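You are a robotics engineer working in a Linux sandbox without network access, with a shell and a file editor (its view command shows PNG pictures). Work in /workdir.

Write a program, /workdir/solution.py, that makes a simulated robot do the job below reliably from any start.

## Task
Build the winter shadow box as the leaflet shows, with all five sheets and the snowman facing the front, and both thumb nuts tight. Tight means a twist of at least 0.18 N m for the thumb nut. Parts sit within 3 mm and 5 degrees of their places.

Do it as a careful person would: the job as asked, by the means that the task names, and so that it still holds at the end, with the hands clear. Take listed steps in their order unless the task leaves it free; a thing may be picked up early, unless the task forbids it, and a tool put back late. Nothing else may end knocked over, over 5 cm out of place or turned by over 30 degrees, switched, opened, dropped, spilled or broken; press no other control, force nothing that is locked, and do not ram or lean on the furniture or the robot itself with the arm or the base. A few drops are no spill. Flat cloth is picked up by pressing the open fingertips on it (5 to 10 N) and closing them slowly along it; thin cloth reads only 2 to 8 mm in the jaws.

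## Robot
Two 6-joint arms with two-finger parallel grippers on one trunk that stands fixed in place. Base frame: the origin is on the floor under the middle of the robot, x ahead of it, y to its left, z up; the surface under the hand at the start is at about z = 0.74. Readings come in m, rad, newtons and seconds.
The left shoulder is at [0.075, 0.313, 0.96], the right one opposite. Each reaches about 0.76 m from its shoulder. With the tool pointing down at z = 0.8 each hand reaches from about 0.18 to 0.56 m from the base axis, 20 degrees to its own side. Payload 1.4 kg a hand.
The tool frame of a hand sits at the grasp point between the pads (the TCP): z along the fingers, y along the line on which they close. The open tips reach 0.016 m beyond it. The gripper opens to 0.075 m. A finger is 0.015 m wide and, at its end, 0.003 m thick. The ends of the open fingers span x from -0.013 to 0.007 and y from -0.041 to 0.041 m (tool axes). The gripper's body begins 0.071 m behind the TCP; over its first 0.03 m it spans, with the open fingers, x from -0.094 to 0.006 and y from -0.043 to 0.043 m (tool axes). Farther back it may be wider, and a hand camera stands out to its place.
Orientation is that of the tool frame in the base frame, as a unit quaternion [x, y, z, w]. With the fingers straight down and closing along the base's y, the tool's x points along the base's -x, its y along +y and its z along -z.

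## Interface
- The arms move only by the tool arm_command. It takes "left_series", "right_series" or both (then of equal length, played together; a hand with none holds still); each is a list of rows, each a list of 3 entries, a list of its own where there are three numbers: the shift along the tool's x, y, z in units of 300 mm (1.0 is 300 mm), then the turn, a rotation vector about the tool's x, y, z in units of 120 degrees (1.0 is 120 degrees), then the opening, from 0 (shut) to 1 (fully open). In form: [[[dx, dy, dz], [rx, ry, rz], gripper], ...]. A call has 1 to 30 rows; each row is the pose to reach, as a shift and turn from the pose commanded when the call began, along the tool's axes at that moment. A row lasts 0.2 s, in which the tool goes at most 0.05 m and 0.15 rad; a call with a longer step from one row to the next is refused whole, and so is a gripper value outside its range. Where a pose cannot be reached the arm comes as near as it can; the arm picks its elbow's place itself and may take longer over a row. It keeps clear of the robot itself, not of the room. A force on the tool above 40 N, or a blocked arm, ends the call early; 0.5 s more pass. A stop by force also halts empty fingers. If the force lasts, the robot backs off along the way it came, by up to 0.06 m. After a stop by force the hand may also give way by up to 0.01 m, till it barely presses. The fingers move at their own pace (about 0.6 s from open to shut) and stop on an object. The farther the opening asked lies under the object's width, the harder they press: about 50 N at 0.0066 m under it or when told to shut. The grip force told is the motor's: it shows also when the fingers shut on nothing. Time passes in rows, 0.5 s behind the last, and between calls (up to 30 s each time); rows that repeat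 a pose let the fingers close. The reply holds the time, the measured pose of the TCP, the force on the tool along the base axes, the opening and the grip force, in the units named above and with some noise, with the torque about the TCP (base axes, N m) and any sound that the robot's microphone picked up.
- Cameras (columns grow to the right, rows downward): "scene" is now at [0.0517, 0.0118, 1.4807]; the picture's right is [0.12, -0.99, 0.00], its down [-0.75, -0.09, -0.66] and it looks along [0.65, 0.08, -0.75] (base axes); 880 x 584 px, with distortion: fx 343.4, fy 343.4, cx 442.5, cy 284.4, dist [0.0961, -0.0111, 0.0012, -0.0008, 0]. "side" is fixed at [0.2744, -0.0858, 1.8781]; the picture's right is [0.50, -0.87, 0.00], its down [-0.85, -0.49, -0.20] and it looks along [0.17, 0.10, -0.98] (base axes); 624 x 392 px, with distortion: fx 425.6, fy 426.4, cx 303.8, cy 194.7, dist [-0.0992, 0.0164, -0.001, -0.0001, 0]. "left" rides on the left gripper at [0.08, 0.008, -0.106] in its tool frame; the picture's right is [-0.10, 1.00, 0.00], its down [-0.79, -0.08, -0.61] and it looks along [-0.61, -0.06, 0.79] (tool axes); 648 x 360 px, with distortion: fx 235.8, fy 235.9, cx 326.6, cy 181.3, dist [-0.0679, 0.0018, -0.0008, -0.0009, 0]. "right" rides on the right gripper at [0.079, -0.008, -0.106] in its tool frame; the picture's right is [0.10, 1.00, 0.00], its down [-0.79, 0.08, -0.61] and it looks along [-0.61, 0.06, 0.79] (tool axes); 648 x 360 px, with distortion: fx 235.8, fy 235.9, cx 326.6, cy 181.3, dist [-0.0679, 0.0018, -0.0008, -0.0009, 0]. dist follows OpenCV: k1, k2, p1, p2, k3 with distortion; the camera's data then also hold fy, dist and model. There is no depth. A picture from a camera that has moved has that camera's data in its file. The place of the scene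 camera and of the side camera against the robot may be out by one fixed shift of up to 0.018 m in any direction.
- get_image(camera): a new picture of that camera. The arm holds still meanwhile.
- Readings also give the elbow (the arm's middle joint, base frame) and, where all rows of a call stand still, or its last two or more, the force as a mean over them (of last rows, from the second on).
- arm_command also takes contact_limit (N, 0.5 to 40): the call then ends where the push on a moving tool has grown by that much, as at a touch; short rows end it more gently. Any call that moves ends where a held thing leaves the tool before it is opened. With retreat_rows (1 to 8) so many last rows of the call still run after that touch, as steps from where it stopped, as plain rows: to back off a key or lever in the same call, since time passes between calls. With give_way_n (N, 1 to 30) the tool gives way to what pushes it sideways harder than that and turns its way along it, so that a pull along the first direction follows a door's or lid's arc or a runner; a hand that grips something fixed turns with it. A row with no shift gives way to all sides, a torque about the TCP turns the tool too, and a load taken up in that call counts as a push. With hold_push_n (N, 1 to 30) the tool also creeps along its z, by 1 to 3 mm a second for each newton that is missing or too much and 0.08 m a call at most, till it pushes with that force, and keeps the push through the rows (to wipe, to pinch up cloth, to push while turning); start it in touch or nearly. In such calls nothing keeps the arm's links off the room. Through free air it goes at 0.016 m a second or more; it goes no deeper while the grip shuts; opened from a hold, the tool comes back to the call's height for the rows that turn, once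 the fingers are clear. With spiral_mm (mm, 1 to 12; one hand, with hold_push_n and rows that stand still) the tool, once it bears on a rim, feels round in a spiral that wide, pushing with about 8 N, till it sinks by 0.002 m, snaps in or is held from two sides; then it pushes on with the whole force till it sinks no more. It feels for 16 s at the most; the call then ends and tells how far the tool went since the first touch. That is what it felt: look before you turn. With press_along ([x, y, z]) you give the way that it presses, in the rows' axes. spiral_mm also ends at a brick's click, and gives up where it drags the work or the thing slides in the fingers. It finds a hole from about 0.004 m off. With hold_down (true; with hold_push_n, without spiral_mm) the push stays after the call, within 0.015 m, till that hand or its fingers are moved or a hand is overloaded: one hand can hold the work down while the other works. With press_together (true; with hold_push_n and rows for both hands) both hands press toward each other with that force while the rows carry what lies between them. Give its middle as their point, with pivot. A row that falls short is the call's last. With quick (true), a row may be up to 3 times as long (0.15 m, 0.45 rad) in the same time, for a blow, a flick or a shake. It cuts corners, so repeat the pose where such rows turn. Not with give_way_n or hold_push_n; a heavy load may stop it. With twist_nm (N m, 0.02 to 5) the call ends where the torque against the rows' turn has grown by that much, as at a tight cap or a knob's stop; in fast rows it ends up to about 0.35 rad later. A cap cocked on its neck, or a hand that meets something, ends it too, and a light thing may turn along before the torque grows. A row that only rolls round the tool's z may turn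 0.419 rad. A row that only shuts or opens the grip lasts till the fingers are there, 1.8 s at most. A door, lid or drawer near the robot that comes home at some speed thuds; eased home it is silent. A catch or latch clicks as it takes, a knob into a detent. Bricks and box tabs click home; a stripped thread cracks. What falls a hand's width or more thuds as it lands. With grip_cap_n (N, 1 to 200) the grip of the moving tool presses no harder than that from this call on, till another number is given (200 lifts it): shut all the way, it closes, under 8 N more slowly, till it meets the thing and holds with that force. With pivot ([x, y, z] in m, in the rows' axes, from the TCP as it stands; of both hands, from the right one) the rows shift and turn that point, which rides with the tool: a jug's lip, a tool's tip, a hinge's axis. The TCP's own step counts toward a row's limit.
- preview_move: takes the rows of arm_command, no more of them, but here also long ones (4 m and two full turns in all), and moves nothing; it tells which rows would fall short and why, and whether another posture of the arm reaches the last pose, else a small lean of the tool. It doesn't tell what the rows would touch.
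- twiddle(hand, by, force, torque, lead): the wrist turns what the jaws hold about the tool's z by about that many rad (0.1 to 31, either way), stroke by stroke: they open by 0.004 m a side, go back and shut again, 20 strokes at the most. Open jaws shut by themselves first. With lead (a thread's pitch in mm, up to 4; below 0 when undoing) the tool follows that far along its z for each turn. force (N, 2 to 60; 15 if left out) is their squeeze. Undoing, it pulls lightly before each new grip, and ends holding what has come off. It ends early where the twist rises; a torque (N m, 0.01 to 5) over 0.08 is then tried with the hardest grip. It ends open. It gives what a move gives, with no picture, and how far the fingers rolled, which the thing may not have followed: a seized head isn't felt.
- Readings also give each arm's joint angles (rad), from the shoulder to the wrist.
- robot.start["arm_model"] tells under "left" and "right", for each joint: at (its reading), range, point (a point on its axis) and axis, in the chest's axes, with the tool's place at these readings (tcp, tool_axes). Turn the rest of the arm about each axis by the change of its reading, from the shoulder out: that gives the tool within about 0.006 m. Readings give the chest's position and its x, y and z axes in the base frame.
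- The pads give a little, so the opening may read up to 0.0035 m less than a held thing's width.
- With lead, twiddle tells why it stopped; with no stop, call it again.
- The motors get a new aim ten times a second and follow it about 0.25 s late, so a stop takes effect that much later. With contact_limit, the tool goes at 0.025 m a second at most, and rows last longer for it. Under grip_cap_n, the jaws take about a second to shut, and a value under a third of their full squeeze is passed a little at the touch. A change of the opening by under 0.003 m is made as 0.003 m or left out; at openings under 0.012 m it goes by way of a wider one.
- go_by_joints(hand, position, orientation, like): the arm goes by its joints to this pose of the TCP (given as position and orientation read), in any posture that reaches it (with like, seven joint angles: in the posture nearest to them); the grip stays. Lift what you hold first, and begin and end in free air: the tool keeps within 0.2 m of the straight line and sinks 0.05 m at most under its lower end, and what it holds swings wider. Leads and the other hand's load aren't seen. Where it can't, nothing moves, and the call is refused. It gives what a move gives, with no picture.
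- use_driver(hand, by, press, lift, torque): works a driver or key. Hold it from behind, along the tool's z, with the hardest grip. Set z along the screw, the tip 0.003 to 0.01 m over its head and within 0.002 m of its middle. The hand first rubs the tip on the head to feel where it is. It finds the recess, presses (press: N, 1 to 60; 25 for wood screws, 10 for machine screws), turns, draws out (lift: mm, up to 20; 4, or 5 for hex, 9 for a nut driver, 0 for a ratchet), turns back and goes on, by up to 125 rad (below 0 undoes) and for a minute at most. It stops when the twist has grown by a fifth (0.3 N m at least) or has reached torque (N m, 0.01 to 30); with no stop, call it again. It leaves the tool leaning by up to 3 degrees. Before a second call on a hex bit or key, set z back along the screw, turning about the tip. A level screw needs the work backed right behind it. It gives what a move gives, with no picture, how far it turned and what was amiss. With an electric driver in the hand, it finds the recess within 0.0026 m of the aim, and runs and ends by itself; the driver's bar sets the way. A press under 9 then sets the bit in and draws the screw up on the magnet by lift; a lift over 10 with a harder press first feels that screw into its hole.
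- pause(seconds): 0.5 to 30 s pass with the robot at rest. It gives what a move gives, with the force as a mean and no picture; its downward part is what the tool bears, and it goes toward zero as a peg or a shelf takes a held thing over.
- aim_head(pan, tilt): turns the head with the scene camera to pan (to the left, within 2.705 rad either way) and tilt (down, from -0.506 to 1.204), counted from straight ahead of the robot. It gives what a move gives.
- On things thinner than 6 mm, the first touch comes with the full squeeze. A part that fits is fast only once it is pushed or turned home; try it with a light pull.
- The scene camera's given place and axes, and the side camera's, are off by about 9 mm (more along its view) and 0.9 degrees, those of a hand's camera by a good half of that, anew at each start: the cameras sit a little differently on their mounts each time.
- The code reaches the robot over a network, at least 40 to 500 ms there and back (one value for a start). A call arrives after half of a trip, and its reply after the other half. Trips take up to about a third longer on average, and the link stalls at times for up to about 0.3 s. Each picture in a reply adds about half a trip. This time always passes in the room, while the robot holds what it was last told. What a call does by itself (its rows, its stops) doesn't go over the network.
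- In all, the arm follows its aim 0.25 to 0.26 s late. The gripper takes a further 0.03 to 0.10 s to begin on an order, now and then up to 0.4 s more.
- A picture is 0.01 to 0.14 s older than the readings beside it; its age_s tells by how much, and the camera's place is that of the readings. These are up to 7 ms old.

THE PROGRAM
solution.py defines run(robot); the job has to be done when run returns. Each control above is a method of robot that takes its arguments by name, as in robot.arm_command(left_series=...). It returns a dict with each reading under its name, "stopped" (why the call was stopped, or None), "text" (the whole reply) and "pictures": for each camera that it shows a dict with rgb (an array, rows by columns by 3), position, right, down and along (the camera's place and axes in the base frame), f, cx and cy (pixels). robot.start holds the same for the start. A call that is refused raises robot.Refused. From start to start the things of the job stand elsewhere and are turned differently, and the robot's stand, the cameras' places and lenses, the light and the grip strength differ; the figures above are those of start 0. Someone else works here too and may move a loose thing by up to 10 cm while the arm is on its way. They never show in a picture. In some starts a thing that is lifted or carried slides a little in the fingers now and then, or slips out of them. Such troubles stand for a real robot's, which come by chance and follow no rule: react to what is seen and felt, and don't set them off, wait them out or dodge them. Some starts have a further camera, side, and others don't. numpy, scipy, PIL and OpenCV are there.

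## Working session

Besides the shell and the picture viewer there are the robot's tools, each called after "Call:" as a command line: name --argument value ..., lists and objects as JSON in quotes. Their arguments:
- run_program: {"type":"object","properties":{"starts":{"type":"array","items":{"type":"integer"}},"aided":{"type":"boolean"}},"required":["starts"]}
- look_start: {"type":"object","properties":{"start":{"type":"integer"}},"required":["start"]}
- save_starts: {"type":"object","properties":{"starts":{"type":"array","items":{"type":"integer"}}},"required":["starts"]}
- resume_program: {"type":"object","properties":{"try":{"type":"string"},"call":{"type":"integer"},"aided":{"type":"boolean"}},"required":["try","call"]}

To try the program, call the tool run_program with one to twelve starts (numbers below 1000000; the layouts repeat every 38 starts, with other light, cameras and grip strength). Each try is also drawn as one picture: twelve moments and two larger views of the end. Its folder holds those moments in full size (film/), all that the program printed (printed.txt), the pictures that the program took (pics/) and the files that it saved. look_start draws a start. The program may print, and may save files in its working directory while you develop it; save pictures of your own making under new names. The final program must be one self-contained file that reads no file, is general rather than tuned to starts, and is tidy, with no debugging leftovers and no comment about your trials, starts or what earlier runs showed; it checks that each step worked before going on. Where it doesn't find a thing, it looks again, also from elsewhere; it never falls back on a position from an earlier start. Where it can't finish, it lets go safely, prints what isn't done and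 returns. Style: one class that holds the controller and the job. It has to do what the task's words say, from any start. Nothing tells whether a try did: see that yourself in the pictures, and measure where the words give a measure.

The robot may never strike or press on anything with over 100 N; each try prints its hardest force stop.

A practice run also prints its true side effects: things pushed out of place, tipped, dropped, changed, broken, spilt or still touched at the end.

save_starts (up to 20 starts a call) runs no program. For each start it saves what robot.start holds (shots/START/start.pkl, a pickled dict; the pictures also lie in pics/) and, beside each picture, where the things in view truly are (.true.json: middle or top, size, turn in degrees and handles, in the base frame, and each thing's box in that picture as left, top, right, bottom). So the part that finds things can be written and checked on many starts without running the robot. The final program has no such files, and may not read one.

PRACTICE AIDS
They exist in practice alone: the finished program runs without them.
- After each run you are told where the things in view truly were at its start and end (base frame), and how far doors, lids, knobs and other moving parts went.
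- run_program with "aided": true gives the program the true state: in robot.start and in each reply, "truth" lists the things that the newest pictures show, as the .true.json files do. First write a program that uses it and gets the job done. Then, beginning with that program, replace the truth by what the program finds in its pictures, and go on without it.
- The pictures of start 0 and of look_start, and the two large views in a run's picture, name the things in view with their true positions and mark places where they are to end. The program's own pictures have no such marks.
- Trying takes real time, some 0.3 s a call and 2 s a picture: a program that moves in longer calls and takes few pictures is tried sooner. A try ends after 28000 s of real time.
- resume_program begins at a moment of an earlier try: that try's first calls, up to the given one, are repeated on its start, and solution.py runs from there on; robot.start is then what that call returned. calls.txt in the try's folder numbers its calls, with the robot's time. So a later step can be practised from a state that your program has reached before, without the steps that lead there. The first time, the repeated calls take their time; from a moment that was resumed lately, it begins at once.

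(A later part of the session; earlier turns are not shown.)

```bash
cd /workdir && cat src/c_vision.py src/d_colour.py src/e_control.py
```

```text
# ---------------------------------------------------------------- pictures

def make_view(picture):
    left, _, right = np.linalg.svd(np.array([picture["right"], picture["down"], picture["along"]], float).T)
    rgb = np.asarray(picture["rgb"])
    return SimpleNamespace(
        rgb=rgb, soft=cv2.GaussianBlur(np.sqrt(rgb.astype(np.float32) + 12), (0, 0), 0.6),
        pose=pose(picture["position"], left @ right), size=np.array(rgb.shape[1::-1]),
        focus=np.array([picture["f"], picture.get("fy", picture["f"])]),
        centre=np.array([picture["cx"], picture["cy"]]), dist=picture.get("dist", [0] * 5),
        covered=np.zeros(rgb.shape[:2], np.uint8))


def to_pixels(view, seen):
    """Pixels of points that are given in the camera's axes."""
    depth = np.maximum(seen[..., 2], 1e-3)
    x, y = np.clip(seen[..., 0] / depth, -2, 2), np.clip(seen[..., 1] / depth, -2, 2)
    k1, k2, p1, p2, k3 = view.dist
    r2 = np.minimum(x * x + y * y, 4.2)
    k = 1 + r2 * (k1 + r2 * (k2 + r2 * k3))
    return np.stack([x * k + 2 * p1 * x * y + p2 * (r2 + 2 * x * x),
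                     y * k + p1 * (r2 + 2 * y * y) + 2 * p2 * x * y], -1) * view.focus + view.centre


def project(view, points):
    return to_pixels(view, apply(inv(view.pose), points))


def rays(view, pixels):
    """Base-frame directions through the pixels."""
    pixels = np.asarray(pixels, float)
    seen = np.concatenate([(pixels - view.centre) / view.focus, np.ones_like(pixels[..., :1])], -1)
    for _ in range(20):
        seen[..., :2] += (pixels - to_pixels(view, seen)) / view.focus
    return unit(seen @ view.pose[:3, :3].T)


def at_height(view, pixels, z):
    way = rays(view, pixels)
    return view.pose[:3, 3] + way * (z - view.pose[2, 3]) / np.minimum(way[..., 2:], -1e-3)


def lookup(view, image, pixels):
    """Nearest-pixel values of a map; zero outside the picture."""
    index = np.rint(pixels).astype(int)
    inside = ((index >= 0) & (index < view.size)).all(-1)
    index = np.clip(index, 0, view.size - 1)
    return image[index[..., 1], index[..., 0]] * inside


def in_sight(view, points, solids=()):
    """Which points lie in the picture, hidden neither by the robot nor by one of the solids."""
    seen = apply(inv(view.pose), points)
    pixels = to_pixels(view, seen)
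    good = (seen[:, 2] > 0.02) & (np.abs(seen[:, :2]) < 1.8 * seen[:, 2:]).all(1)
    good &= ((pixels > 3) & (pixels < view.size - 4)).all(1) & (lookup(view, view.covered, pixels) == 0)
    for frame, low, high in solids:
        back = inv(frame)
        start = apply(back, points)
        way = apply(back, view.pose[:3, 3]) - start + 1e-12
        a, b = (low + 3e-4 - start) / way, (high - 3e-4 - start) / way
        enter, leave = np.minimum(a, b).max(1), np.maximum(a, b).min(1)
        good &= ~((enter < leave) & (leave > 0) & (enter < 1))
    return good


def cover(view, points, margin):
    """Marks the convex body with these corners as blocking the view."""
    seen = apply(inv(view.pose), points)
    seen = seen[seen[:, 2] > 0.005]
    if len(seen) > 2:
        hull = cv2.convexHull(np.rint(to_pixels(view, seen)).astype(np.int32))
        cv2.fillConvexPoly(view.covered, hull, 1)
        cv2.polylines(view.covered, [hull], True, 1, 2 * margin)


def visible(view, outline, solids):
    """The rows of an outline that show, with their pixels and the edges' normals in the picture."""
    facing = ((view.pose[:3, 3] - outline[:, :3]) * outline[:, 6:]).sum(1) >= 0
    outline = outline[facing & in_sight(view, outline[:, :3], solids)]
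    pixels = project(view, outline[:, :3])
    along = unit(project(view, outline[:, :3] + 1e-3 * outline[:, 3:6]) - pixels)
    return outline[:, :3], pixels, along[:, ::-1] * [1, -1]


def probe(view, pixels, normals, reach):
    """Distance along each normal to the likeliest edge within reach, and the weight that edge deserves."""
    steps = np.arange(-reach - 1, reach + 1.01, 0.5)
    profile = 0
    for aside in (-1, 0, 1):
        at = (pixels + aside * normals[:, ::-1] * [1, -1])[:, None] + normals[:, None] * steps[:, None]
        profile = profile + cv2.remap(view.soft, at.astype(np.float32), None, cv2.INTER_LINEAR,
                                      borderMode=cv2.BORDER_REPLICATE) / 3
    slope = np.linalg.norm(profile[:, 2:] - profile[:, :-2], axis=-1)
    before, middle, after, steps = slope[:, :-2], slope[:, 1:-1], slope[:, 2:], steps[2:-2]
    merit = ((middle > before) & (middle >= after)) * np.minimum(middle, 0.8) * np.exp(-1.4 * (steps / reach) ** 2)
    best = np.arange(len(pixels)), merit.argmax(1)
    bend = np.minimum(before[best] - 2 * middle[best] + after[best], -1e-6)
    offsets = steps[best[1]] + np.clip(0.25 * (before[best] - after[best]) / bend, -0.5, 0.5)
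    return offsets, np.clip((middle[best] - 0.08) / 0.25, 0, 1) * (merit[best] > 0)


def fit_pose(views, outline_of, start, spread_of_start, solids=(), own=(), reaches=(6, 4, 3, 2, 2)):
    """Fits a rigid thing to the edges in some views.

    outline_of(eye) gives its outline for a viewpoint in its own frame, own are its solids, and spread_of_start
    tells how far it may be from the start pose along and about its own axes.
    """
    T, prior = start, np.diag(1 / np.square(spread_of_start))
    found = SimpleNamespace(pose=start, match=0.0, count=0, information=np.zeros((6, 6)))
    for reach in reaches:
        rows = []
        for view in views:
            outline = moved(T, outline_of(apply(inv(T), view.pose[:3, 3])))
            points, pixels, normals = visible(view, outline, list(solids) + moved_solids(T, own))
            if len(points):
                pull = np.stack([((project(view, points + 1e-5 * axis) - pixels) * normals).sum(1) / 1e-5
                                 for axis in T[:3, :3].T], 1)
                rows.append(np.c_[pull, np.cross(apply(inv(T), points), pull), *probe(view, pixels, normals, reach)])
        if not rows:
            return found
        rows = np.vstack(rows)
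        J, offsets, strength = rows[:, :6], rows[:, 6], rows[:, 7]
        step, home = np.zeros(6), untwist(inv(T) @ start)
        for _ in range(6):
            miss = offsets - J @ step
            weights = strength / (1 + (4 * miss / reach) ** 2) ** 2
            information = J.T @ (J * weights[:, None])
            step = np.linalg.solve(information + prior, J.T @ (weights * offsets) + prior @ home)
        T = T @ twist(step)
        found = SimpleNamespace(pose=T, match=float(np.mean((np.abs(miss) < 0.8) & (strength > 0.1))),
                                count=len(J), information=information)
    return found


def edge_maps(view):
    """For eight directions of the normal, how much each pixel stands out as an edge."""
    soft = cv2.GaussianBlur(view.soft, (0, 0), 0.8)
    gx, gy = cv2.Sobel(soft, -1, 1, 0) / 8, cv2.Sobel(soft, -1, 0, 1) / 8
    maps = []
    for a in np.arange(8) * math.pi / 8:
        c, s = np.float32(math.cos(a)), np.float32(math.sin(a))
        edge = np.linalg.norm(gx * c + gy * s, axis=2) - 1.5 * np.linalg.norm(gy * c - gx * s, axis=2)
        edge = cv2.dilate(np.clip(edge, 0, 0.3) * (view.covered == 0), np.ones((3, 3), np.uint8))
        maps.append(cv2.GaussianBlur(edge, (0, 0), 1.5) - 0.7 * cv2.GaussianBlur(edge, (0, 0), 8))
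    return np.array(maps)


def edge_scores(view, maps, seen, normals):
    """The mean edge merit of each of several placings of the same outline points, given in the camera's axes."""
    bins = np.rint(np.arctan2(normals[:, 1], normals[:, 0]) * 8 / math.pi).astype(int) % 8
    pixels = to_pixels(view, seen)
    return sum(lookup(view, maps[k], pixels[:, bins == k]).sum(1) for k in range(8)) / max(1, len(bins))


def swings(view, outline, solids, span):
    """The few turns about the camera, of up to span, that bring an outline best onto the picture's edges."""
    points, _, normals = visible(view, outline, solids)
    across = np.arange(-span, span + 1e-6, 3 / view.focus[0])
    turns = np.array(list(itertools.product(across, across, np.linspace(-0.7, 0.7, 9) * span)))
    seen = np.einsum("nj,kij->kni", apply(inv(view.pose), points[::2]), Rotation.from_rotvec(turns).as_matrix())
    scores, best = edge_scores(view, edge_maps(view), seen, normals[::2]), []
    for _ in range(3):
        turn = turns[scores.argmax()]
        scores[np.linalg.norm((turns - turn) * [1, 1, 0.4], axis=1) < 5 / view.focus[0]] = -np.inf
        best.append(view.pose @ pose(R=rotv(turn)) @ inv(view.pose))
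    return best


def fit_box(view, box, solids, span=0.0, roof=None):
    """Fits the frame in a view; a search, as far round as span, goes by the board as well."""
    outline = box_outline(apply(inv(box), view.pose[:3, 3]), roof)
    if span:
        outline = np.vstack([outline, BOARD_OUTLINE])
    shifts = swings(view, moved(box, outline), solids, span) if span else [np.eye(4)]
    own = moved_solids(inv(box), solids)
    searches = [(3, 3, 2, 2, 2), (6, 6, 5, 5, 4, 4, 3, 3, 2, 2)] + [(12, 9, 7, 5, 4, 3, 2, 2)] * (span > 0)
    return max((fit_pose([view], lambda eye: outline, shift @ box, [0.02] * 3 + [0.08] * 3, own=own, reaches=reaches)
                for shift in shifts for reaches in searches), key=lambda fit: fit.match)


def ramp(value, zero, one):
    return np.clip((value - zero) / (one - zero), 0, 1)


def colour_maps(view):
    """For each of the kit's colours, how much each pixel has it."""
    red, green, blue = np.log(cv2.GaussianBlur(view.rgb.astype(np.float32), (0, 0), 0.6) + 6).transpose(2, 0, 1)
    warm, cold, free = red - green, blue - green, view.covered == 0
    grey = free & (np.abs(warm) < 0.2) & (np.abs(cold) < 0.2)
    if grey.mean() > 0.05:
        warm, cold = warm - np.median(warm[grey]), cold - np.median(cold[grey])
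    light = green - np.median(green[free])
    maps = {"pink": ramp(warm, 0.08, 0.35) * ramp(cold, -0.06, 0.1) * ramp(warm - cold, 0.8, 0.55)
            * ramp(warm - cold, -0.1, 0.05),
            "green": ramp(-warm, 0.2, 0.5) * ramp(-cold, 0.1, 0.3),
            "yellow": ramp(-cold, 0.55, 0.95) * ramp(warm, 0.6, 0.42) * ramp(warm, -0.1, 0.08),
            "red": ramp(warm - np.abs(cold), 0.5, 0.9),
            "blue": ramp(cold, 0.25, 0.5) * ramp(warm, 0.0, -0.2),
            "purple": ramp(cold, 0.3, 0.6) * ramp(warm, 0.0, 0.15),
            "white": ramp(np.hypot(warm, cold), 0.3, 0.15) * ramp(light, -0.7, 0.0),
            "black": ramp(light, -0.45, -0.95)}
    maps["wood"] = ramp(warm - cold, 0.15, 0.3) * ramp(warm - cold, 1.3, 0.9)
    maps.update({"not " + colour: 1 - maps[colour] for colour in ("yellow", "wood")})
    return {colour: (image * free).astype(np.float32) for colour, image in maps.items()}


def peaks(image, blur, least, count):
    """The pixels of the highest hills of a map."""
    soft = cv2.GaussianBlur(image, (0, 0), blur)
    rows, columns = np.nonzero((soft == cv2.dilate(soft, np.ones((int(4 * blur) | 1,) * 2))) & (soft > least))
    return np.c_[columns, rows][np.argsort(-soft[rows, columns])[:count]].astype(float)


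def paint_scores(view, maps, paint, poses):
    """How well a part's colours show at each of many poses, from 0 to 1."""
    seen, scores = inv(view.pose) @ poses, []
    for colour, dots in paint.items():
        points = np.einsum("nij,kj->nki", seen[:, :3, :3], dots[:, :3]) + seen[:, None, :3, 3]
        facing = np.maximum(-(np.einsum("nij,kj->nki", seen[:, :3, :3], dots[:, 3:]) * unit(points)).sum(-1), 0)
        shown = lookup(view, maps[colour], to_pixels(view, points))
        scores.append(((shown * facing).sum(1) + 0.3) / (facing.sum(1) + 0.6))
    return np.exp(np.mean(np.log(np.array(scores) + 0.01), 0))


def bar_colours(view, maps, name, T):
    """How much a sheet's colour shows on each third of where its top bar would be."""
    bar = apply(T, line((-2, -55, 94), (-2, 55, 94), 21)[:, :3])
    return lookup(view, maps[SHEET_COLOURS[name]], project(view, bar)).reshape(3, -1).mean(1)


def scatter(centre, span, count, turns):
    """Poses on a level grid round a point, with each of the given rotations."""
    steps = np.linspace(-span, span, count)
    poses = np.tile(np.eye(4), (len(turns), count, count, 1, 1))
    poses[..., :3, :3] = np.array(turns)[:, None, None]
    poses[..., :3, 3] = centre + np.stack(np.broadcast_arrays(steps[:, None], steps, 0.0), -1)
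    return poses.reshape(-1, 4, 4)

# ---------------------------------------------------------------- the controller and the job

# The calibration holds for each arm: joint offsets, joint play, the shoulder's twist and the camera's twist.
# Behind both arms stand x, y and yaw of the box.
BLOCK = {"left": 0, "right": 24}
ARM_MEAN = np.r_[np.zeros(6), -3e-3, -1.7e-3, -0.5e-3, np.zeros(15)]
ARM_SPREAD = np.r_[0.012, 0.02, 0.02, 0.06, 0.05, 0.03, [0.7e-3] * 6, [0.015] * 3, [0.02] * 3, [0.005] * 3, [0.008] * 3]
PINCH = np.array([-1, 0, 9]) * MM
WORK_X = 0.385
STROKE_YAWS = np.arange(-180, 181, 4) * DEG


class Trouble(Exception):
    """A step cannot be done from where things are now."""


class Blocked(Trouble):
    """A hand cannot get to where it is wanted."""


class Moved(Trouble):
    """A thing is not where the plan had it; one that is named has to be searched for."""


class ShadowBoxBuilder:
    def __init__(self, robot):
        self.robot = robot
        self.reading = robot.start
        self.table = 0.74
        self.state = np.r_[ARM_MEAN, ARM_MEAN, 1.0, 0, 0]
        self.doubt = np.diag(np.r_[ARM_SPREAD, ARM_SPREAD, 1e-4, 1e-4, 1e-4] ** 2)
        self.arms = {}
        for hand in SIDE:
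            q = self.read_joints(hand)
            self.arms[hand] = SimpleNamespace(
                sent=self.read_tool(hand), sure=True, q=q, play=np.zeros(6), strain=np.zeros(6), lag=LAG.copy(), plan=None,
                jaw=self.opening(hand), eye=inv(forward(hand, q)) @ make_view(robot.start["pictures"][hand]).pose)
        self.things = {}
        self.done, self.lost, self.tried = [], [], []
        self.face_known = self.roof_known = False
        self.back = math.inf
        self.home_of_box = None
        self.random = np.random.default_rng(0)

    # ------------------------------------------------------------ readings and calibration

    def read_tool(self, hand):
        return pose(self.reading[hand + "_position"],
                    Rotation.from_quat(self.reading[hand + "_orientation"]).as_matrix())

    def read_joints(self, hand):
        return sharpened(hand, np.delete(self.reading[hand + "_joint angles"], 2), self.read_tool(hand), (5.0, 0.8))

    def opening(self, hand):
        return self.reading[hand + "_opening"]

    def errors(self, hand):
        return self.state[BLOCK[hand]:BLOCK[hand] + 24].reshape(4, 6)

    def mount(self, hand):
        shoulder = pose(SHOULDER * [1, SIDE[hand], 1])
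        return shoulder @ twist(self.errors(hand)[2]) @ inv(shoulder)

    def joints(self, hand):
        """The joints' true angles."""
        arm, (offsets, play) = self.arms[hand], self.errors(hand)[:2]
        return arm.q + offsets + sag(hand, arm.q) + play * arm.play

    def tool(self, hand, q=None):
        return self.mount(hand) @ forward(hand, self.joints(hand) if q is None else q)

    def eye(self, hand):
        return self.arms[hand].eye @ twist(self.errors(hand)[3])

    def solve(self, hand, T):
        return inverse(hand, inv(self.mount(hand)) @ T)

    def reserve(self, hand, T):
        """The room that the joints have left at a tool pose; below zero it is out of reach."""
        return slack(self.solve(hand, T) - self.errors(hand)[0]) - 0.03

    @property
    def box(self):
        return pose((self.state[48], self.state[49], self.table), rz(self.state[50]))

    def learn(self, measure, noise):
        """One step of an iterated Kalman filter; measure() gives the miss and its slope at the present state."""
        before = self.state.copy()
        for _ in range(3):
            miss, slope = measure()
            gain = self.doubt @ slope.T @ np.linalg.inv(slope @ self.doubt @ slope.T + noise)
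            self.state = before + gain @ (miss + slope @ (self.state - before))
        print("DBG d2", round(float((m:=miss + slope @ (self.state - before)) @ np.linalg.solve(slope @ self.doubt @ slope.T + noise, m))), end=" ")
        self.doubt = self.doubt - gain @ slope @ self.doubt
        self.doubt = (self.doubt + self.doubt.T) / 2

    def loosen_box(self, shift, turn):
        self.doubt[48:, 48:] += np.diag([shift, shift, turn]) ** 2

    def box_in_camera(self, hand):
        """Where the hand's camera should see the box, and how that twists with the state."""
        first, mount, box = BLOCK[hand], self.mount(hand), self.box
        T, points, axes = skeleton(hand, self.joints(hand))
        camera = mount @ T @ self.eye(hand)
        slope = np.zeros((6, len(self.state)))
        joints = jacobian(box, apply(mount, points), axes @ mount[:3, :3].T)
        slope[:, first:first + 12] = -np.hstack([joints, joints * self.arms[hand].play])
        for column, frame in ((12, pose(apply(mount, points[0]))), (18, camera)):
            slope[:3, first + column:first + column + 3] = -box[:3, :3].T @ frame[:3, :3]
            slope[:, first + column + 3:first + column + 6] = -jacobian(box, frame[:3, 3], frame[:3, :3].T)
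        slope[:2, 48:50], slope[5, 50] = box[:2, :2].T, 1
        return inv(camera) @ box, slope

    # ------------------------------------------------------------ moving

    def note(self, reply):
        self.reading = reply
        for hand, arm in self.arms.items():
            self.follow(arm, self.read_joints(hand))

    @staticmethod
    def follow(arm, q):
        arm.play, arm.q = np.clip(arm.play + (q - arm.q) / PLAY, -1, 1), q

    def send(self, series, **options):
        """Plays poses, given as the readings count them, to the motors. Tells whether all of them ran."""
        rows = {}
        for hand, poses in series.items():
            arm = self.arms[hand]
            steps = [untwist(inv(arm.sent) @ T) for T in poses]
            rows[hand + "_series"] = [[list(step[:3] / 0.3), list(step[3:] / (120 * DEG)), min(1.0, arm.jaw / JAW)]
                                      for step in steps]
        reply = self.robot.arm_command(**rows, **options)
        self.note(reply)
        for hand, poses in series.items():
            self.arms[hand].sent = poses[-1]
        complete = not reply["stopped"] and "short" not in reply["text"]
        complete or print("DBG stop", reply["stopped"], [l for l in reply["text"].split("\n") if l.split(":")[0] not in reply or "short" in l])
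        for hand in series:
            if not (complete and self.arms[hand].sure):
                self.regain(hand)
        for hand in SIDE:
            name = self.held(hand)
            if name and self.opening(hand) < 0.0015:
                self.put(name, self.where(name))
                self.lost.append(name)
                raise Trouble(f"the {name} has slipped out of the fingers")
        return complete

    def regain(self, hand):
        """After a call that ended early, makes the commanded pose a known one again."""
        arm, here = self.arms[hand], self.read_tool(hand)
        arm.sent, arm.strain, arm.sure = here, np.zeros(6), True
        try:
            self.note(self.robot.go_by_joints(
                hand=hand, position=list(here[:3, 3]), orientation=list(Rotation.from_matrix(here[:3, :3]).as_quat()),
                like=self.reading[hand + "_joint angles"]))
        except self.robot.Refused:
            arm.sure = False

    def commands(self, hand, path, forces=None):
        """Motor angles that carry the joints along a path of true angles in spite of friction and play.

        forces holds for each step the force, in the base frame, that the fingertips are to exert.
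        """
        arm = self.arms[hand]
        offsets, play = self.errors(hand)[:2]
        lead = inverse(hand, arm.sent) - arm.q - arm.strain
        push = np.clip(lead / np.where(lead > 0, *arm.lag), -1, 1)
        last, result = self.joints(hand), []
        for k, q in enumerate(path):
            push, last = np.clip(push + (q - last) / 0.002, -1, 1), q
            arm.strain = np.zeros(6)
            if forces is not None:
                T, points, axes = skeleton(hand, q)
                arm.strain = np.cross(axes, apply(T, PINCH) - points) @ forces[k] / STIFFNESS
            lag = np.where(push > 0, *arm.lag) - play
            result.append(q - offsets - sag(hand, q - offsets) + push * lag + arm.strain)
        return result

    def play_out(self, commands, **options):
        """Sends motor angles for one hand or both, with rows put in between where a step is too long."""
        last = {hand: self.arms[hand].sent for hand in commands}
        series = {hand: [] for hand in commands}
        for row in zip(*commands.values()):
            goals = {hand: forward(hand, np.clip(q, Q_LOW, Q_HIGH)) for hand, q in zip(commands, row)}
            ways = {hand: between(last[hand], goals[hand], 0.047, 0.14) for hand in commands}
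            for hand, way in ways.items():
                series[hand] += way + way[-1:] * (max(map(len, ways.values())) - len(way))
            last = goals
        count = max(map(len, series.values()))
        return all(self.send({hand: poses[k:k + 30] for hand, poses in series.items()}, **options)
                   for k in range(0, count, 30))

    def drive(self, paths, forces=None, **options):
        commands = {hand: self.commands(hand, path, forces and forces[hand]) for hand, path in paths.items()}
        for hand, path in paths.items():
            for q in path[:-3]:
                self.follow(self.arms[hand], q - self.errors(hand)[0] - sag(hand, q))
        done = self.play_out(commands, **options)
        for hand, path in paths.items() if done and not forces else ():
            self.learn_lag(hand, np.diff(path, axis=0)[-4:])
        return done

    def learn_lag(self, hand, steps):
        """Notes how far friction keeps those joints behind that have just made their last steps in one direction."""
        arm = self.arms[hand]
        lead = inverse(hand, arm.sent) - arm.q
        for lag, usual, way in zip(arm.lag, LAG, (1, -1)):
            steady = (way * steps > -1e-4).all(0) & (way * steps.sum(0) > 0.012)
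            lag += 0.3 * steady * (np.clip(way * lead, 0.3 * usual, 2.5 * usual) - lag)

    def straight(self, hand, goal, step=0.012, force=None, start=None):
        """Moves the tool in a straight line, towards the end of it pushing with force if that is given."""
        way = between(self.tool(hand) if start is None else start, goal, step, 5 * step)
        way += way[-1:] * (1 if force is None else 3)
        if min(self.reserve(hand, T) for T in way) < -0.06:
            raise Blocked(f"the {hand} hand does not reach {goal[:3, 3].round(3)}")
        shares = np.clip(np.arange(4 - len(way), 4) / 3, 0, 1)
        return self.drive({hand: [self.solve(hand, T) for T in way]},
                          None if force is None else {hand: np.outer(shares, force)})

    def grip(self, hand, opening, force=200):
        self.arms[hand].jaw = opening
        self.send({hand: [self.arms[hand].sent]}, grip_cap_n=force)
        return self.opening(hand)

    def settle(self, hand, goal, point=PINCH, tolerance=0.7 * MM):
        """Brings a point that rides with the tool over its place at the goal.

        A joint cannot creep, so the wrist's joints step back a little and come again to where they are needed.
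        """
        arm, target, bias = self.arms[hand], apply(goal, point), np.zeros(6)
        for _ in range(5):
            here, q = self.tool(hand), self.joints(hand)
            miss = target - apply(here, point)
            if np.linalg.norm(miss[:2]) < tolerance and abs(miss[2]) < 3 * MM:
                return True
            _, points, axes = skeleton(hand, q)
            slope = np.cross(axes, apply(here, point) - points).T
            if np.linalg.norm(miss) > 4 * MM or np.linalg.svd(slope[:2, 3:5])[1][-1] < 0.07:
                self.straight(hand, goal, 0.004, start=shifted(goal, dz=0.008))
                continue
            change = np.zeros(6)
            change[3:5] = np.linalg.solve(slope[:2, 3:5], miss[:2])
            way = np.where(slope[2] > 0.03, -1, np.where(slope[2] < -0.03, 1, np.sign(change))) * (np.abs(change) > 1e-3)
            there = arm.q + way * (change * way + np.where(way > 0, *arm.lag) + bias)
            back = arm.q + way * (np.minimum(change * way, 0) - np.where(way < 0, *arm.lag) - 0.014)
            self.play_out({hand: [back, back, (back + 2 * there) / 3, there, there]})
            bias += 0.6 * way * np.clip(q + change - self.joints(hand), -0.005, 0.005)
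        return False
```

```bash
cd /workdir && cat src/f_look.py && sed -n '1,122p;213,318p' src/g_find.py
```

```text
    # ------------------------------------------------------------ looking

    def mark_robot(self, view):
        view.covered[:] = 0
        for hand in SIDE:
            T, own = self.tool(hand), hand == view.camera
            for block in hand_blocks(hand, self.opening(hand))[:9 if own else None]:
                cover(view, apply(T, spread(block, 0.03)), 3 if own else 5)
            if not own:
                joints = apply(self.mount(hand), skeleton(hand, self.joints(hand))[1])
                cube = 0.04 * np.array(list(itertools.product((-1, 1), repeat=3)))
                for a, b in zip(joints[1:4], joints[2:5]):
                    cover(view, np.vstack([a + cube, b + cube]), 2)

    def snap(self, camera):
        """A view, taken once the arm is steady, whose pose is calibrated and in which the robot's parts are marked."""
        for _ in range(4):
            view = make_view(self.robot.get_image(camera=camera)["pictures"][camera])
            view.camera = camera
            if camera not in SIDE:
                break
            arm, before = self.arms[camera], self.tool(camera)
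            self.follow(arm, sharpened(camera, arm.q, view.pose @ inv(arm.eye), (12.0, 6.0)))
            view.pose = self.tool(camera) @ self.eye(camera)
            if np.linalg.norm(self.tool(camera)[:3, 3] - before[:3, 3]) < 0.0015:
                break
        self.mark_robot(view)
        return view

    def calibrate_eye(self, hand):
        """Finds how the camera sits on its hand, from the outline of the open fingers."""
        view, outline = self.snap(hand), finger_outline(self.opening(hand))
        view.covered[:] = 0
        tool = self.tool(hand)
        fits = [fit_pose([view], lambda eye: outline, tool @ pose(np.array(shift) * 4 * MM), [0.012] * 3 + [0.02] * 3,
                         reaches=(10, 7, 5, 3, 2, 2)) for shift in itertools.product((-1, 1), repeat=3)]
        best = max(fits, key=lambda fit: fit.match)
        if best.match < 0.8:
            return False
        seen = inv(view.pose) @ best.pose

        def measure():
            eye, slope = self.eye(hand), np.zeros((6, len(self.state)))
            slope[:3, BLOCK[hand] + 18:BLOCK[hand] + 21] = -eye[:3, :3]
            slope[:, BLOCK[hand] + 21:BLOCK[hand] + 24] = -jacobian(np.eye(4), eye[:3, 3], eye[:3, :3].T)
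            return untwist(eye @ seen), slope

        self.learn(measure, 3 * np.linalg.inv(best.information + np.eye(6)))
        return True

    def sight_box(self, view, search=False):
        """Finds the box in a view and corrects the view's pose by it; a hand's view also teaches the calibration."""
        box, solids, roof = self.box, self.solids(), self.things["roof"].pose if self.roof_known else None
        span = 0.07 if view.camera not in SIDE else 0.15 if search else 0.0
        fit = fit_box(view, box, solids, span, roof)
        if not span and fit.match < 0.74 and fit.count >= 90:
            fit = max(fit, fit_box(view, box, solids, 0.03, roof), key=lambda fit: fit.match)
        print('DBG sight', view.camera, span, round(fit.match,2), fit.count, untwist(inv(box) @ fit.pose)*1000)
        if fit.count < 90 or fit.match < (0.74 if roof is None else 0.68 if span else 0.58):
            return False
        seen = inv(view.pose) @ fit.pose
        view.pose = box @ inv(seen)
        if view.camera in SIDE:
            def measure():
                expected, slope = self.box_in_camera(view.camera)
                return untwist(inv(expected) @ seen), slope

            self.loosen_box(0.2 * MM, 0.5e-3)
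            noise = 2 * np.linalg.inv(fit.information + np.eye(6)) + np.diag([0.5 * MM] * 3 + [0.002] * 3) ** 2
            self.learn(measure, noise)
            view.pose = self.box @ inv(seen)
        return True

    # ------------------------------------------------------------ finding things

    def find_box(self, view):
        """Searches a whole view for the box, by the board's colour and then by the edges."""
        maps, guess = colour_maps(view), pose((0.5, 0.0, self.table))
        for span, count, turn in ((0.3, 31, 0.12), (0.03, 13, 0.025)):
            poses = scatter(guess[:3, 3], span, count, [rz(k * turn) @ guess[:3, :3] for k in range(-5, 6)])
            guess = poses[paint_scores(view, maps, BOX_PAINT, poses).argmax()]
        best = fit_box(view, guess, moved_solids(guess, FRAME_SOLIDS + BOARD_SOLIDS), 0.07)
        if best.match < 0.55 or best.count < 200:
            return False
        self.state[48:] = *best.pose[:2, 3], heading(best.pose)
        self.doubt[48:], self.doubt[:, 48:] = 0, 0
        self.loosen_box(0.02, 0.03)
        return True

    def ground(self, points, radius, on_roof):
        """The height of what lies under each point; not a number where a step is too near to stand on."""
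        x, y = apply(inv(self.box), points)[..., :2].T
        height = np.full(np.shape(x), np.nan if on_roof else 0.0)
        for _, low, high in (ROOF_PLACE,) if on_roof else (BOARD_SOLIDS[0], FRAME_SOLIDS[0]):
            out = np.maximum(np.maximum(low[0] - x, x - high[0]), np.maximum(low[1] - y, y - high[1]))
            height = np.where(out < 0.002, high[2], np.where(out < radius, np.nan, height))
        return self.table + height

    def seek(self, view, part, allowed):
        """Poses at which a part's colours show in a view, the best first; allowed(points) bounds the search."""
        maps, found, spots = colour_maps(view), [], []
        key = next(iter(part.paint))
        middle = np.mean(part.paint[key][:, :3], 0)
        stances = [([np.eye(3)], 0.0)]
        if part.lying:
            stances.append(([rz(a * DEG) @ ry(part.lying[0]) for a in range(0, 360, 15)], part.lying[1]))
        pixels = peaks(maps[key], 0.004 * view.focus[0] / (view.pose[2, 3] - self.table), 0.08, 60)
        for pixel, on_roof in itertools.product(pixels, {False, "roof" in self.done}):
            spot = at_height(view, pixel, self.table + (ROOF_TOP if on_roof else BOARD_TOP) + middle[2])
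            if not allowed(spot[None])[0] or any(np.linalg.norm(spot - other) < 0.015 for other in spots):
                continue
            spots.append(spot)
            for turns, lift in stances:
                poses = np.vstack([scatter(spot - R @ middle, 0.02, 11, [R]) for R in turns])
                for _ in range(2):
                    poses[:, 2, 3] = lift + self.ground(poses[:, :3, 3] + poses[:, :3, 2] * part.waist, 0.008, on_roof)
                    real, poses = np.isfinite(poses[:, 2, 3]), np.nan_to_num(poses)
                    scores = paint_scores(view, maps, part.paint, poses) * (real & allowed(poses[:, :3, 3]))
                    best = poses[scores.argmax()]
                    poses = scatter(best[:3, 3], 0.004, 9, [rz(a * DEG) @ best[:3, :3] for a in (0, -4, 4, -8, 8)])
                if scores.max() > 0.4:
                    found.append(SimpleNamespace(colour=scores.max(), pose=best))
        return sorted(found, key=lambda hit: -hit.colour)

    def spot(self, view, part, allowed, solids):
        """Like seek, with each pose fitted to the edges and rated by both."""
        hits = self.seek(view, part, allowed)[:6]
        for hit in hits:
            turns = range(0, 180, 12) if part is ROOF else (0,)
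            fit = max((self.fit_resting([view], part, hit.pose @ pose(R=rz(a * DEG)), solids) for a in turns),
                      key=lambda fit: fit.match)
            shown = fit.count / len(part.outline(apply(inv(fit.pose), view.pose[:3, 3])))
            hit.pose, hit.match, hit.merit = fit.pose, fit.match, fit.match * hit.colour * min(1.0, 2 * shown)
            hit.shown = shown  # DBG
        return sorted(hits, key=lambda hit: -hit.merit)

    @staticmethod
    def fit_resting(views, part, T, solids):
        """Fits a part that rests on something, and so keeps its height and its stance."""
        up, steps, handicap = 0.0025 if views[0].camera in SIDE else 0.001, (0, -0.003, 0.003), 0.04
        searches = [(9, 7, 5, 3, 2, 2), (5, 4, 3, 2, 2), (2, 2, 2, 2)]
        if part is ROOF:
            doubt, searches, shifts = [0.004, 0.004, up, 0.005, 0.005, 0.2], [(8, 6, 4, 3, 2, 2)], []
        elif part.sheet:
            doubt, searches, handicap = [0.002, 0.008, up, 0.003, 0.03, 0.01], [(6, 4, 3, 2, 2), (3, 2, 2)], 0.15
            shifts = [pose((x, 0, 0), ry(lean)) for x in steps for lean in (0, -0.08, 0.08)]
        elif lies(T):
            doubt = [up, 0.004, 0.004, 0.2, 0.02, 1e-4]
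            shifts = [pose((0, y, z), rx((y - top) / part.height)) for y, top, z in itertools.product(steps, repeat=3)]
        else:
            doubt, shifts = [0.004, 0.004, up, 0.005, 0.005, 1e-4], [pose((x, y, 0)) for x in steps for y in steps]

        def best(starts, searches):
            return max((fit_pose(views, part.outline, start, doubt, solids, part.own, reaches)
                        for start in starts for reaches in searches), key=lambda fit: fit.match)

        fit = best([T], searches)
        if shifts and fit.match < 0.85 and views[0].camera in SIDE:
            other = best([T @ shift for shift in shifts[1:]], searches if part.sheet else [(3, 2, 2)])
            if other.match > fit.match + handicap:
                return other
        return fit

    def in_reach_zone(self, points):
        """Where loose things may be: on the table in front of the leaflet, but not among the sheets in the rack."""
        x, y, _ = apply(inv(self.box), points).T
        rack = (np.abs(y - RAILS_Y) < 0.09) & (x > RAILS_X[0] - 0.02) & (x < BOARD_HIGH[0])
        return (points[:, 0] > 0.16) & (points[:, 0] < self.back) & (np.abs(y) < 0.6) & ~rack

    def unclaimed(self, name):
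        """A test for the places at which a thing may be: not where another thing or a ring is known to be."""
        others = self.things.keys() - {name}
        solids = [piece for other in others for piece in moved_solids(self.where(other), PARTS[other].solids)]
        if name in NUTS:
            solids.append(solid((-20, -20, 0), (20, 20, 30), self.box @ pose(np.r_[RINGS["fir"], 0])))

        def allowed(points):
            good = self.in_reach_zone(points)
            for frame, low, high in solids:
                local = apply(inv(frame), np.c_[points[:, :2], np.full(len(points), frame[2, 3] + 0.004)])
                gap = np.linalg.norm(np.maximum(np.maximum(low - local, local - high), 0), axis=1)
                good &= (gap > 0.006) | (points[:, 2] > apply(frame, [low, high])[:, 2].max() - 0.002)
            return good

        return allowed

    def overview(self, pan=0.0):
        """A picture from the head, with its pose corrected by the box."""
        if abs(self.reading["head pan, tilt"][0] - pan) + abs(self.reading["head pan, tilt"][1] - 1.0) > 0.03:
            self.note(self.robot.aim_head(pan=pan, tilt=1.0))
        view = self.snap("scene")
        view.anchored = self.sight_box(view)
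        return view

    def grounded(self, part, T, eye):
        """T moved along the line of sight to the nearest height at which the part can rest."""
        lift = part.lying[1] if part.lying and lies(T) else 0.0
        drop = min(self.table + lift + np.array([0, BOARD_TOP, FLOOR_TOP, WALL_TOP, ROOF_TOP, THREAD_TOP]) - T[2, 3], key=abs)
        sight = apply(T, (0, 0, part.waist)) - eye
        return pose(sight * drop / sight[2]) @ T if abs(drop) < 0.0045 and unit(sight)[2] < -0.3 else T

    def refit_held(self, name, *views, resting=False):
        """Corrects the pose of a held thing, which may have slid or turned between the pads.

        One view hardly tells how far off a nut is. While it rests on something, its height settles that;
        in the air it is taken to stay as it is, or else to have slid downward.
        """
        part, T, hand = PARTS[name], self.where(name), self.things[name].hand
        tool, solids = self.tool(hand), self.solids(name)
        pinch = pose(apply(tool, PINCH), rz(heading(tool, 1) - math.pi / 2))
        back, shifts = inv(pinch) @ T, [np.zeros(3)]
        if part is NUT:
            doubt = [0.003 if resting else 0.0006, 0.001, 0.0002 if resting else 0.003, 0.03, 0.1, 0.03]
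        elif name in FIGURES:
            doubt, sight = [0.005, 0.001, 0.005, 0.03, 0.1, 0.03], unit(apply(inv(pinch), views[0].pose[:3, 3]))
            shifts += [0.005 * sight, -0.005 * sight]
        else:
            doubt = [0.003, 0.001, 0.003, 0.01, 0.1, 0.01]

        def outline(eye):
            return moved(back, part.outline(apply(inv(back), eye)))

        def merit(fit):
            change = untwist(inv(pinch) @ fit.pose)
            return fit.match - 0.3 * abs(change[4]) - 2 * abs(change[0])

        def best(shifts):
            return max((fit_pose(views, outline, pinch @ pose(shift, ry(turn)), doubt, solids,
                                 moved_solids(back, part.own), reaches)
                        for shift in shifts for turn in (0, -0.1, 0.1, -0.25, 0.25)
                        for reaches in ((8, 6, 4, 3, 2, 2), (3, 2, 2))), key=merit)

        fit = best(shifts)
        if part.sheet and fit.match < 0.8:
            fit = max(fit, best([(x * MM, 0, 0) for x in (-36, -18, 18, 36)]), key=merit)
        change = untwist(inv(pinch) @ fit.pose)
        print("DBG held", name, "resting" if resting else "", round(fit.match,2), fit.count, change*1000, self.dbg_error(name, fit.pose @ back))
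        if fit.match < 0.6 or fit.count < 20:
            return False
        if part is not NUT or resting or np.linalg.norm(change * [1, 1, 1, 0, 0.02, 0]) > 0.0015:
            self.put(name, fit.pose @ back, hand)
        return True

    def read_face(self, view, span=100 * DEG):
        """Turns the snowman's noted pose to where it faces, if its face shows within span of the camera's bearing."""
        T = self.where("snowman")
        eye = apply(inv(T), view.pose[:3, 3])
        turns = math.atan2(eye[1], eye[0]) + np.arange(-span, span, DEG)
        red, green, blue = np.log(cv2.GaussianBlur(view.rgb.astype(np.float32), (0, 0), 0.7) + 10).transpose(2, 0, 1)
        disc = cv2.getStructuringElement(cv2.MORPH_ELLIPSE, (int(0.006 * view.focus[0] / np.linalg.norm(eye)) | 1,) * 2)
        merit = 1.0
        for dots, image, shares, least in ((NOSE, red - blue, [0.25] * 4, 0.0),
                                           (BUTTONS_AND_EYES, -green, [0.5, 0.5, 0.15, 0.15], 0.03)):
            points = np.vstack([dots @ rz(turn).T for turn in turns])
            shown = ~SNOWMAN.hidden(points * [1.05, 1.05, 1], eye) & in_sight(view, apply(T, points))
            pixels = project(view, apply(T, points)).astype(np.float32)
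            values = cv2.remap(cv2.morphologyEx(image, cv2.MORPH_TOPHAT, disc), pixels[None], None, cv2.INTER_CUBIC)
            merit = merit * np.sqrt(least + (values[0].clip(0) * shown).reshape(len(turns), -1) @ shares)
        print("DBG face", merit.max().round(2), round(turns[merit.argmax()] / DEG))
        if merit.max() < 0.11:
            return False
        peak = np.maximum(merit - 0.6 * merit.max(), 0) * (np.abs(turns - turns[merit.argmax()]) < 20 * DEG)
        self.put("snowman", T @ pose(R=rz(np.average(turns, weights=peak))))
        self.face_known = True
        print("DBG face turn", self.dbg_error("snowman"))
        return True

    def close_view(self, name, yaw=None, elevation=55 * DEG, reach=0.17):
        """A picture of a thing from close by, taken with the nearer hand."""
        point = apply(self.where(name), (0, 0, PARTS[name].waist))
        hand = "left" if point[1] > 0.1 else "right"
        self.park(OTHER[hand])
        if yaw is None:
            yaw = math.atan2(point[1] - SIDE[hand] * SHOULDER[1], point[0])
        view = self.look_at(hand, point, yaw, elevation, reach, (name,))
        self.sight_box(view)
        return view

    def inspect(self, name, *viewpoint):
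        """Looks at a thing from close by. Tells whether it was where it should be."""
        view = self.close_view(name, *viewpoint)
        found = self.refit(name, view)
        if found and name == "snowman" and not lies(self.where(name)):
            self.read_face(view)
        return found

    def examine(self, name):
        """Makes sure of a loose thing's pose. A snowman whose face shows from no side is turned away from the robot."""
        faceless = 0
        for yaw in (None, 70 * DEG, -70 * DEG, 105 * DEG, -105 * DEG):
            if not self.inspect(name, yaw):
                self.find(name)
            elif name != "snowman" or self.face_known or lies(self.where(name)):
                return
            else:
                faceless += 1
        if faceless < 3 or lies(self.where(name)):
            raise Trouble(f"the {name} cannot be made out")
        self.put(name, pose(self.where(name)[:3, 3]))
        self.face_known = True
```

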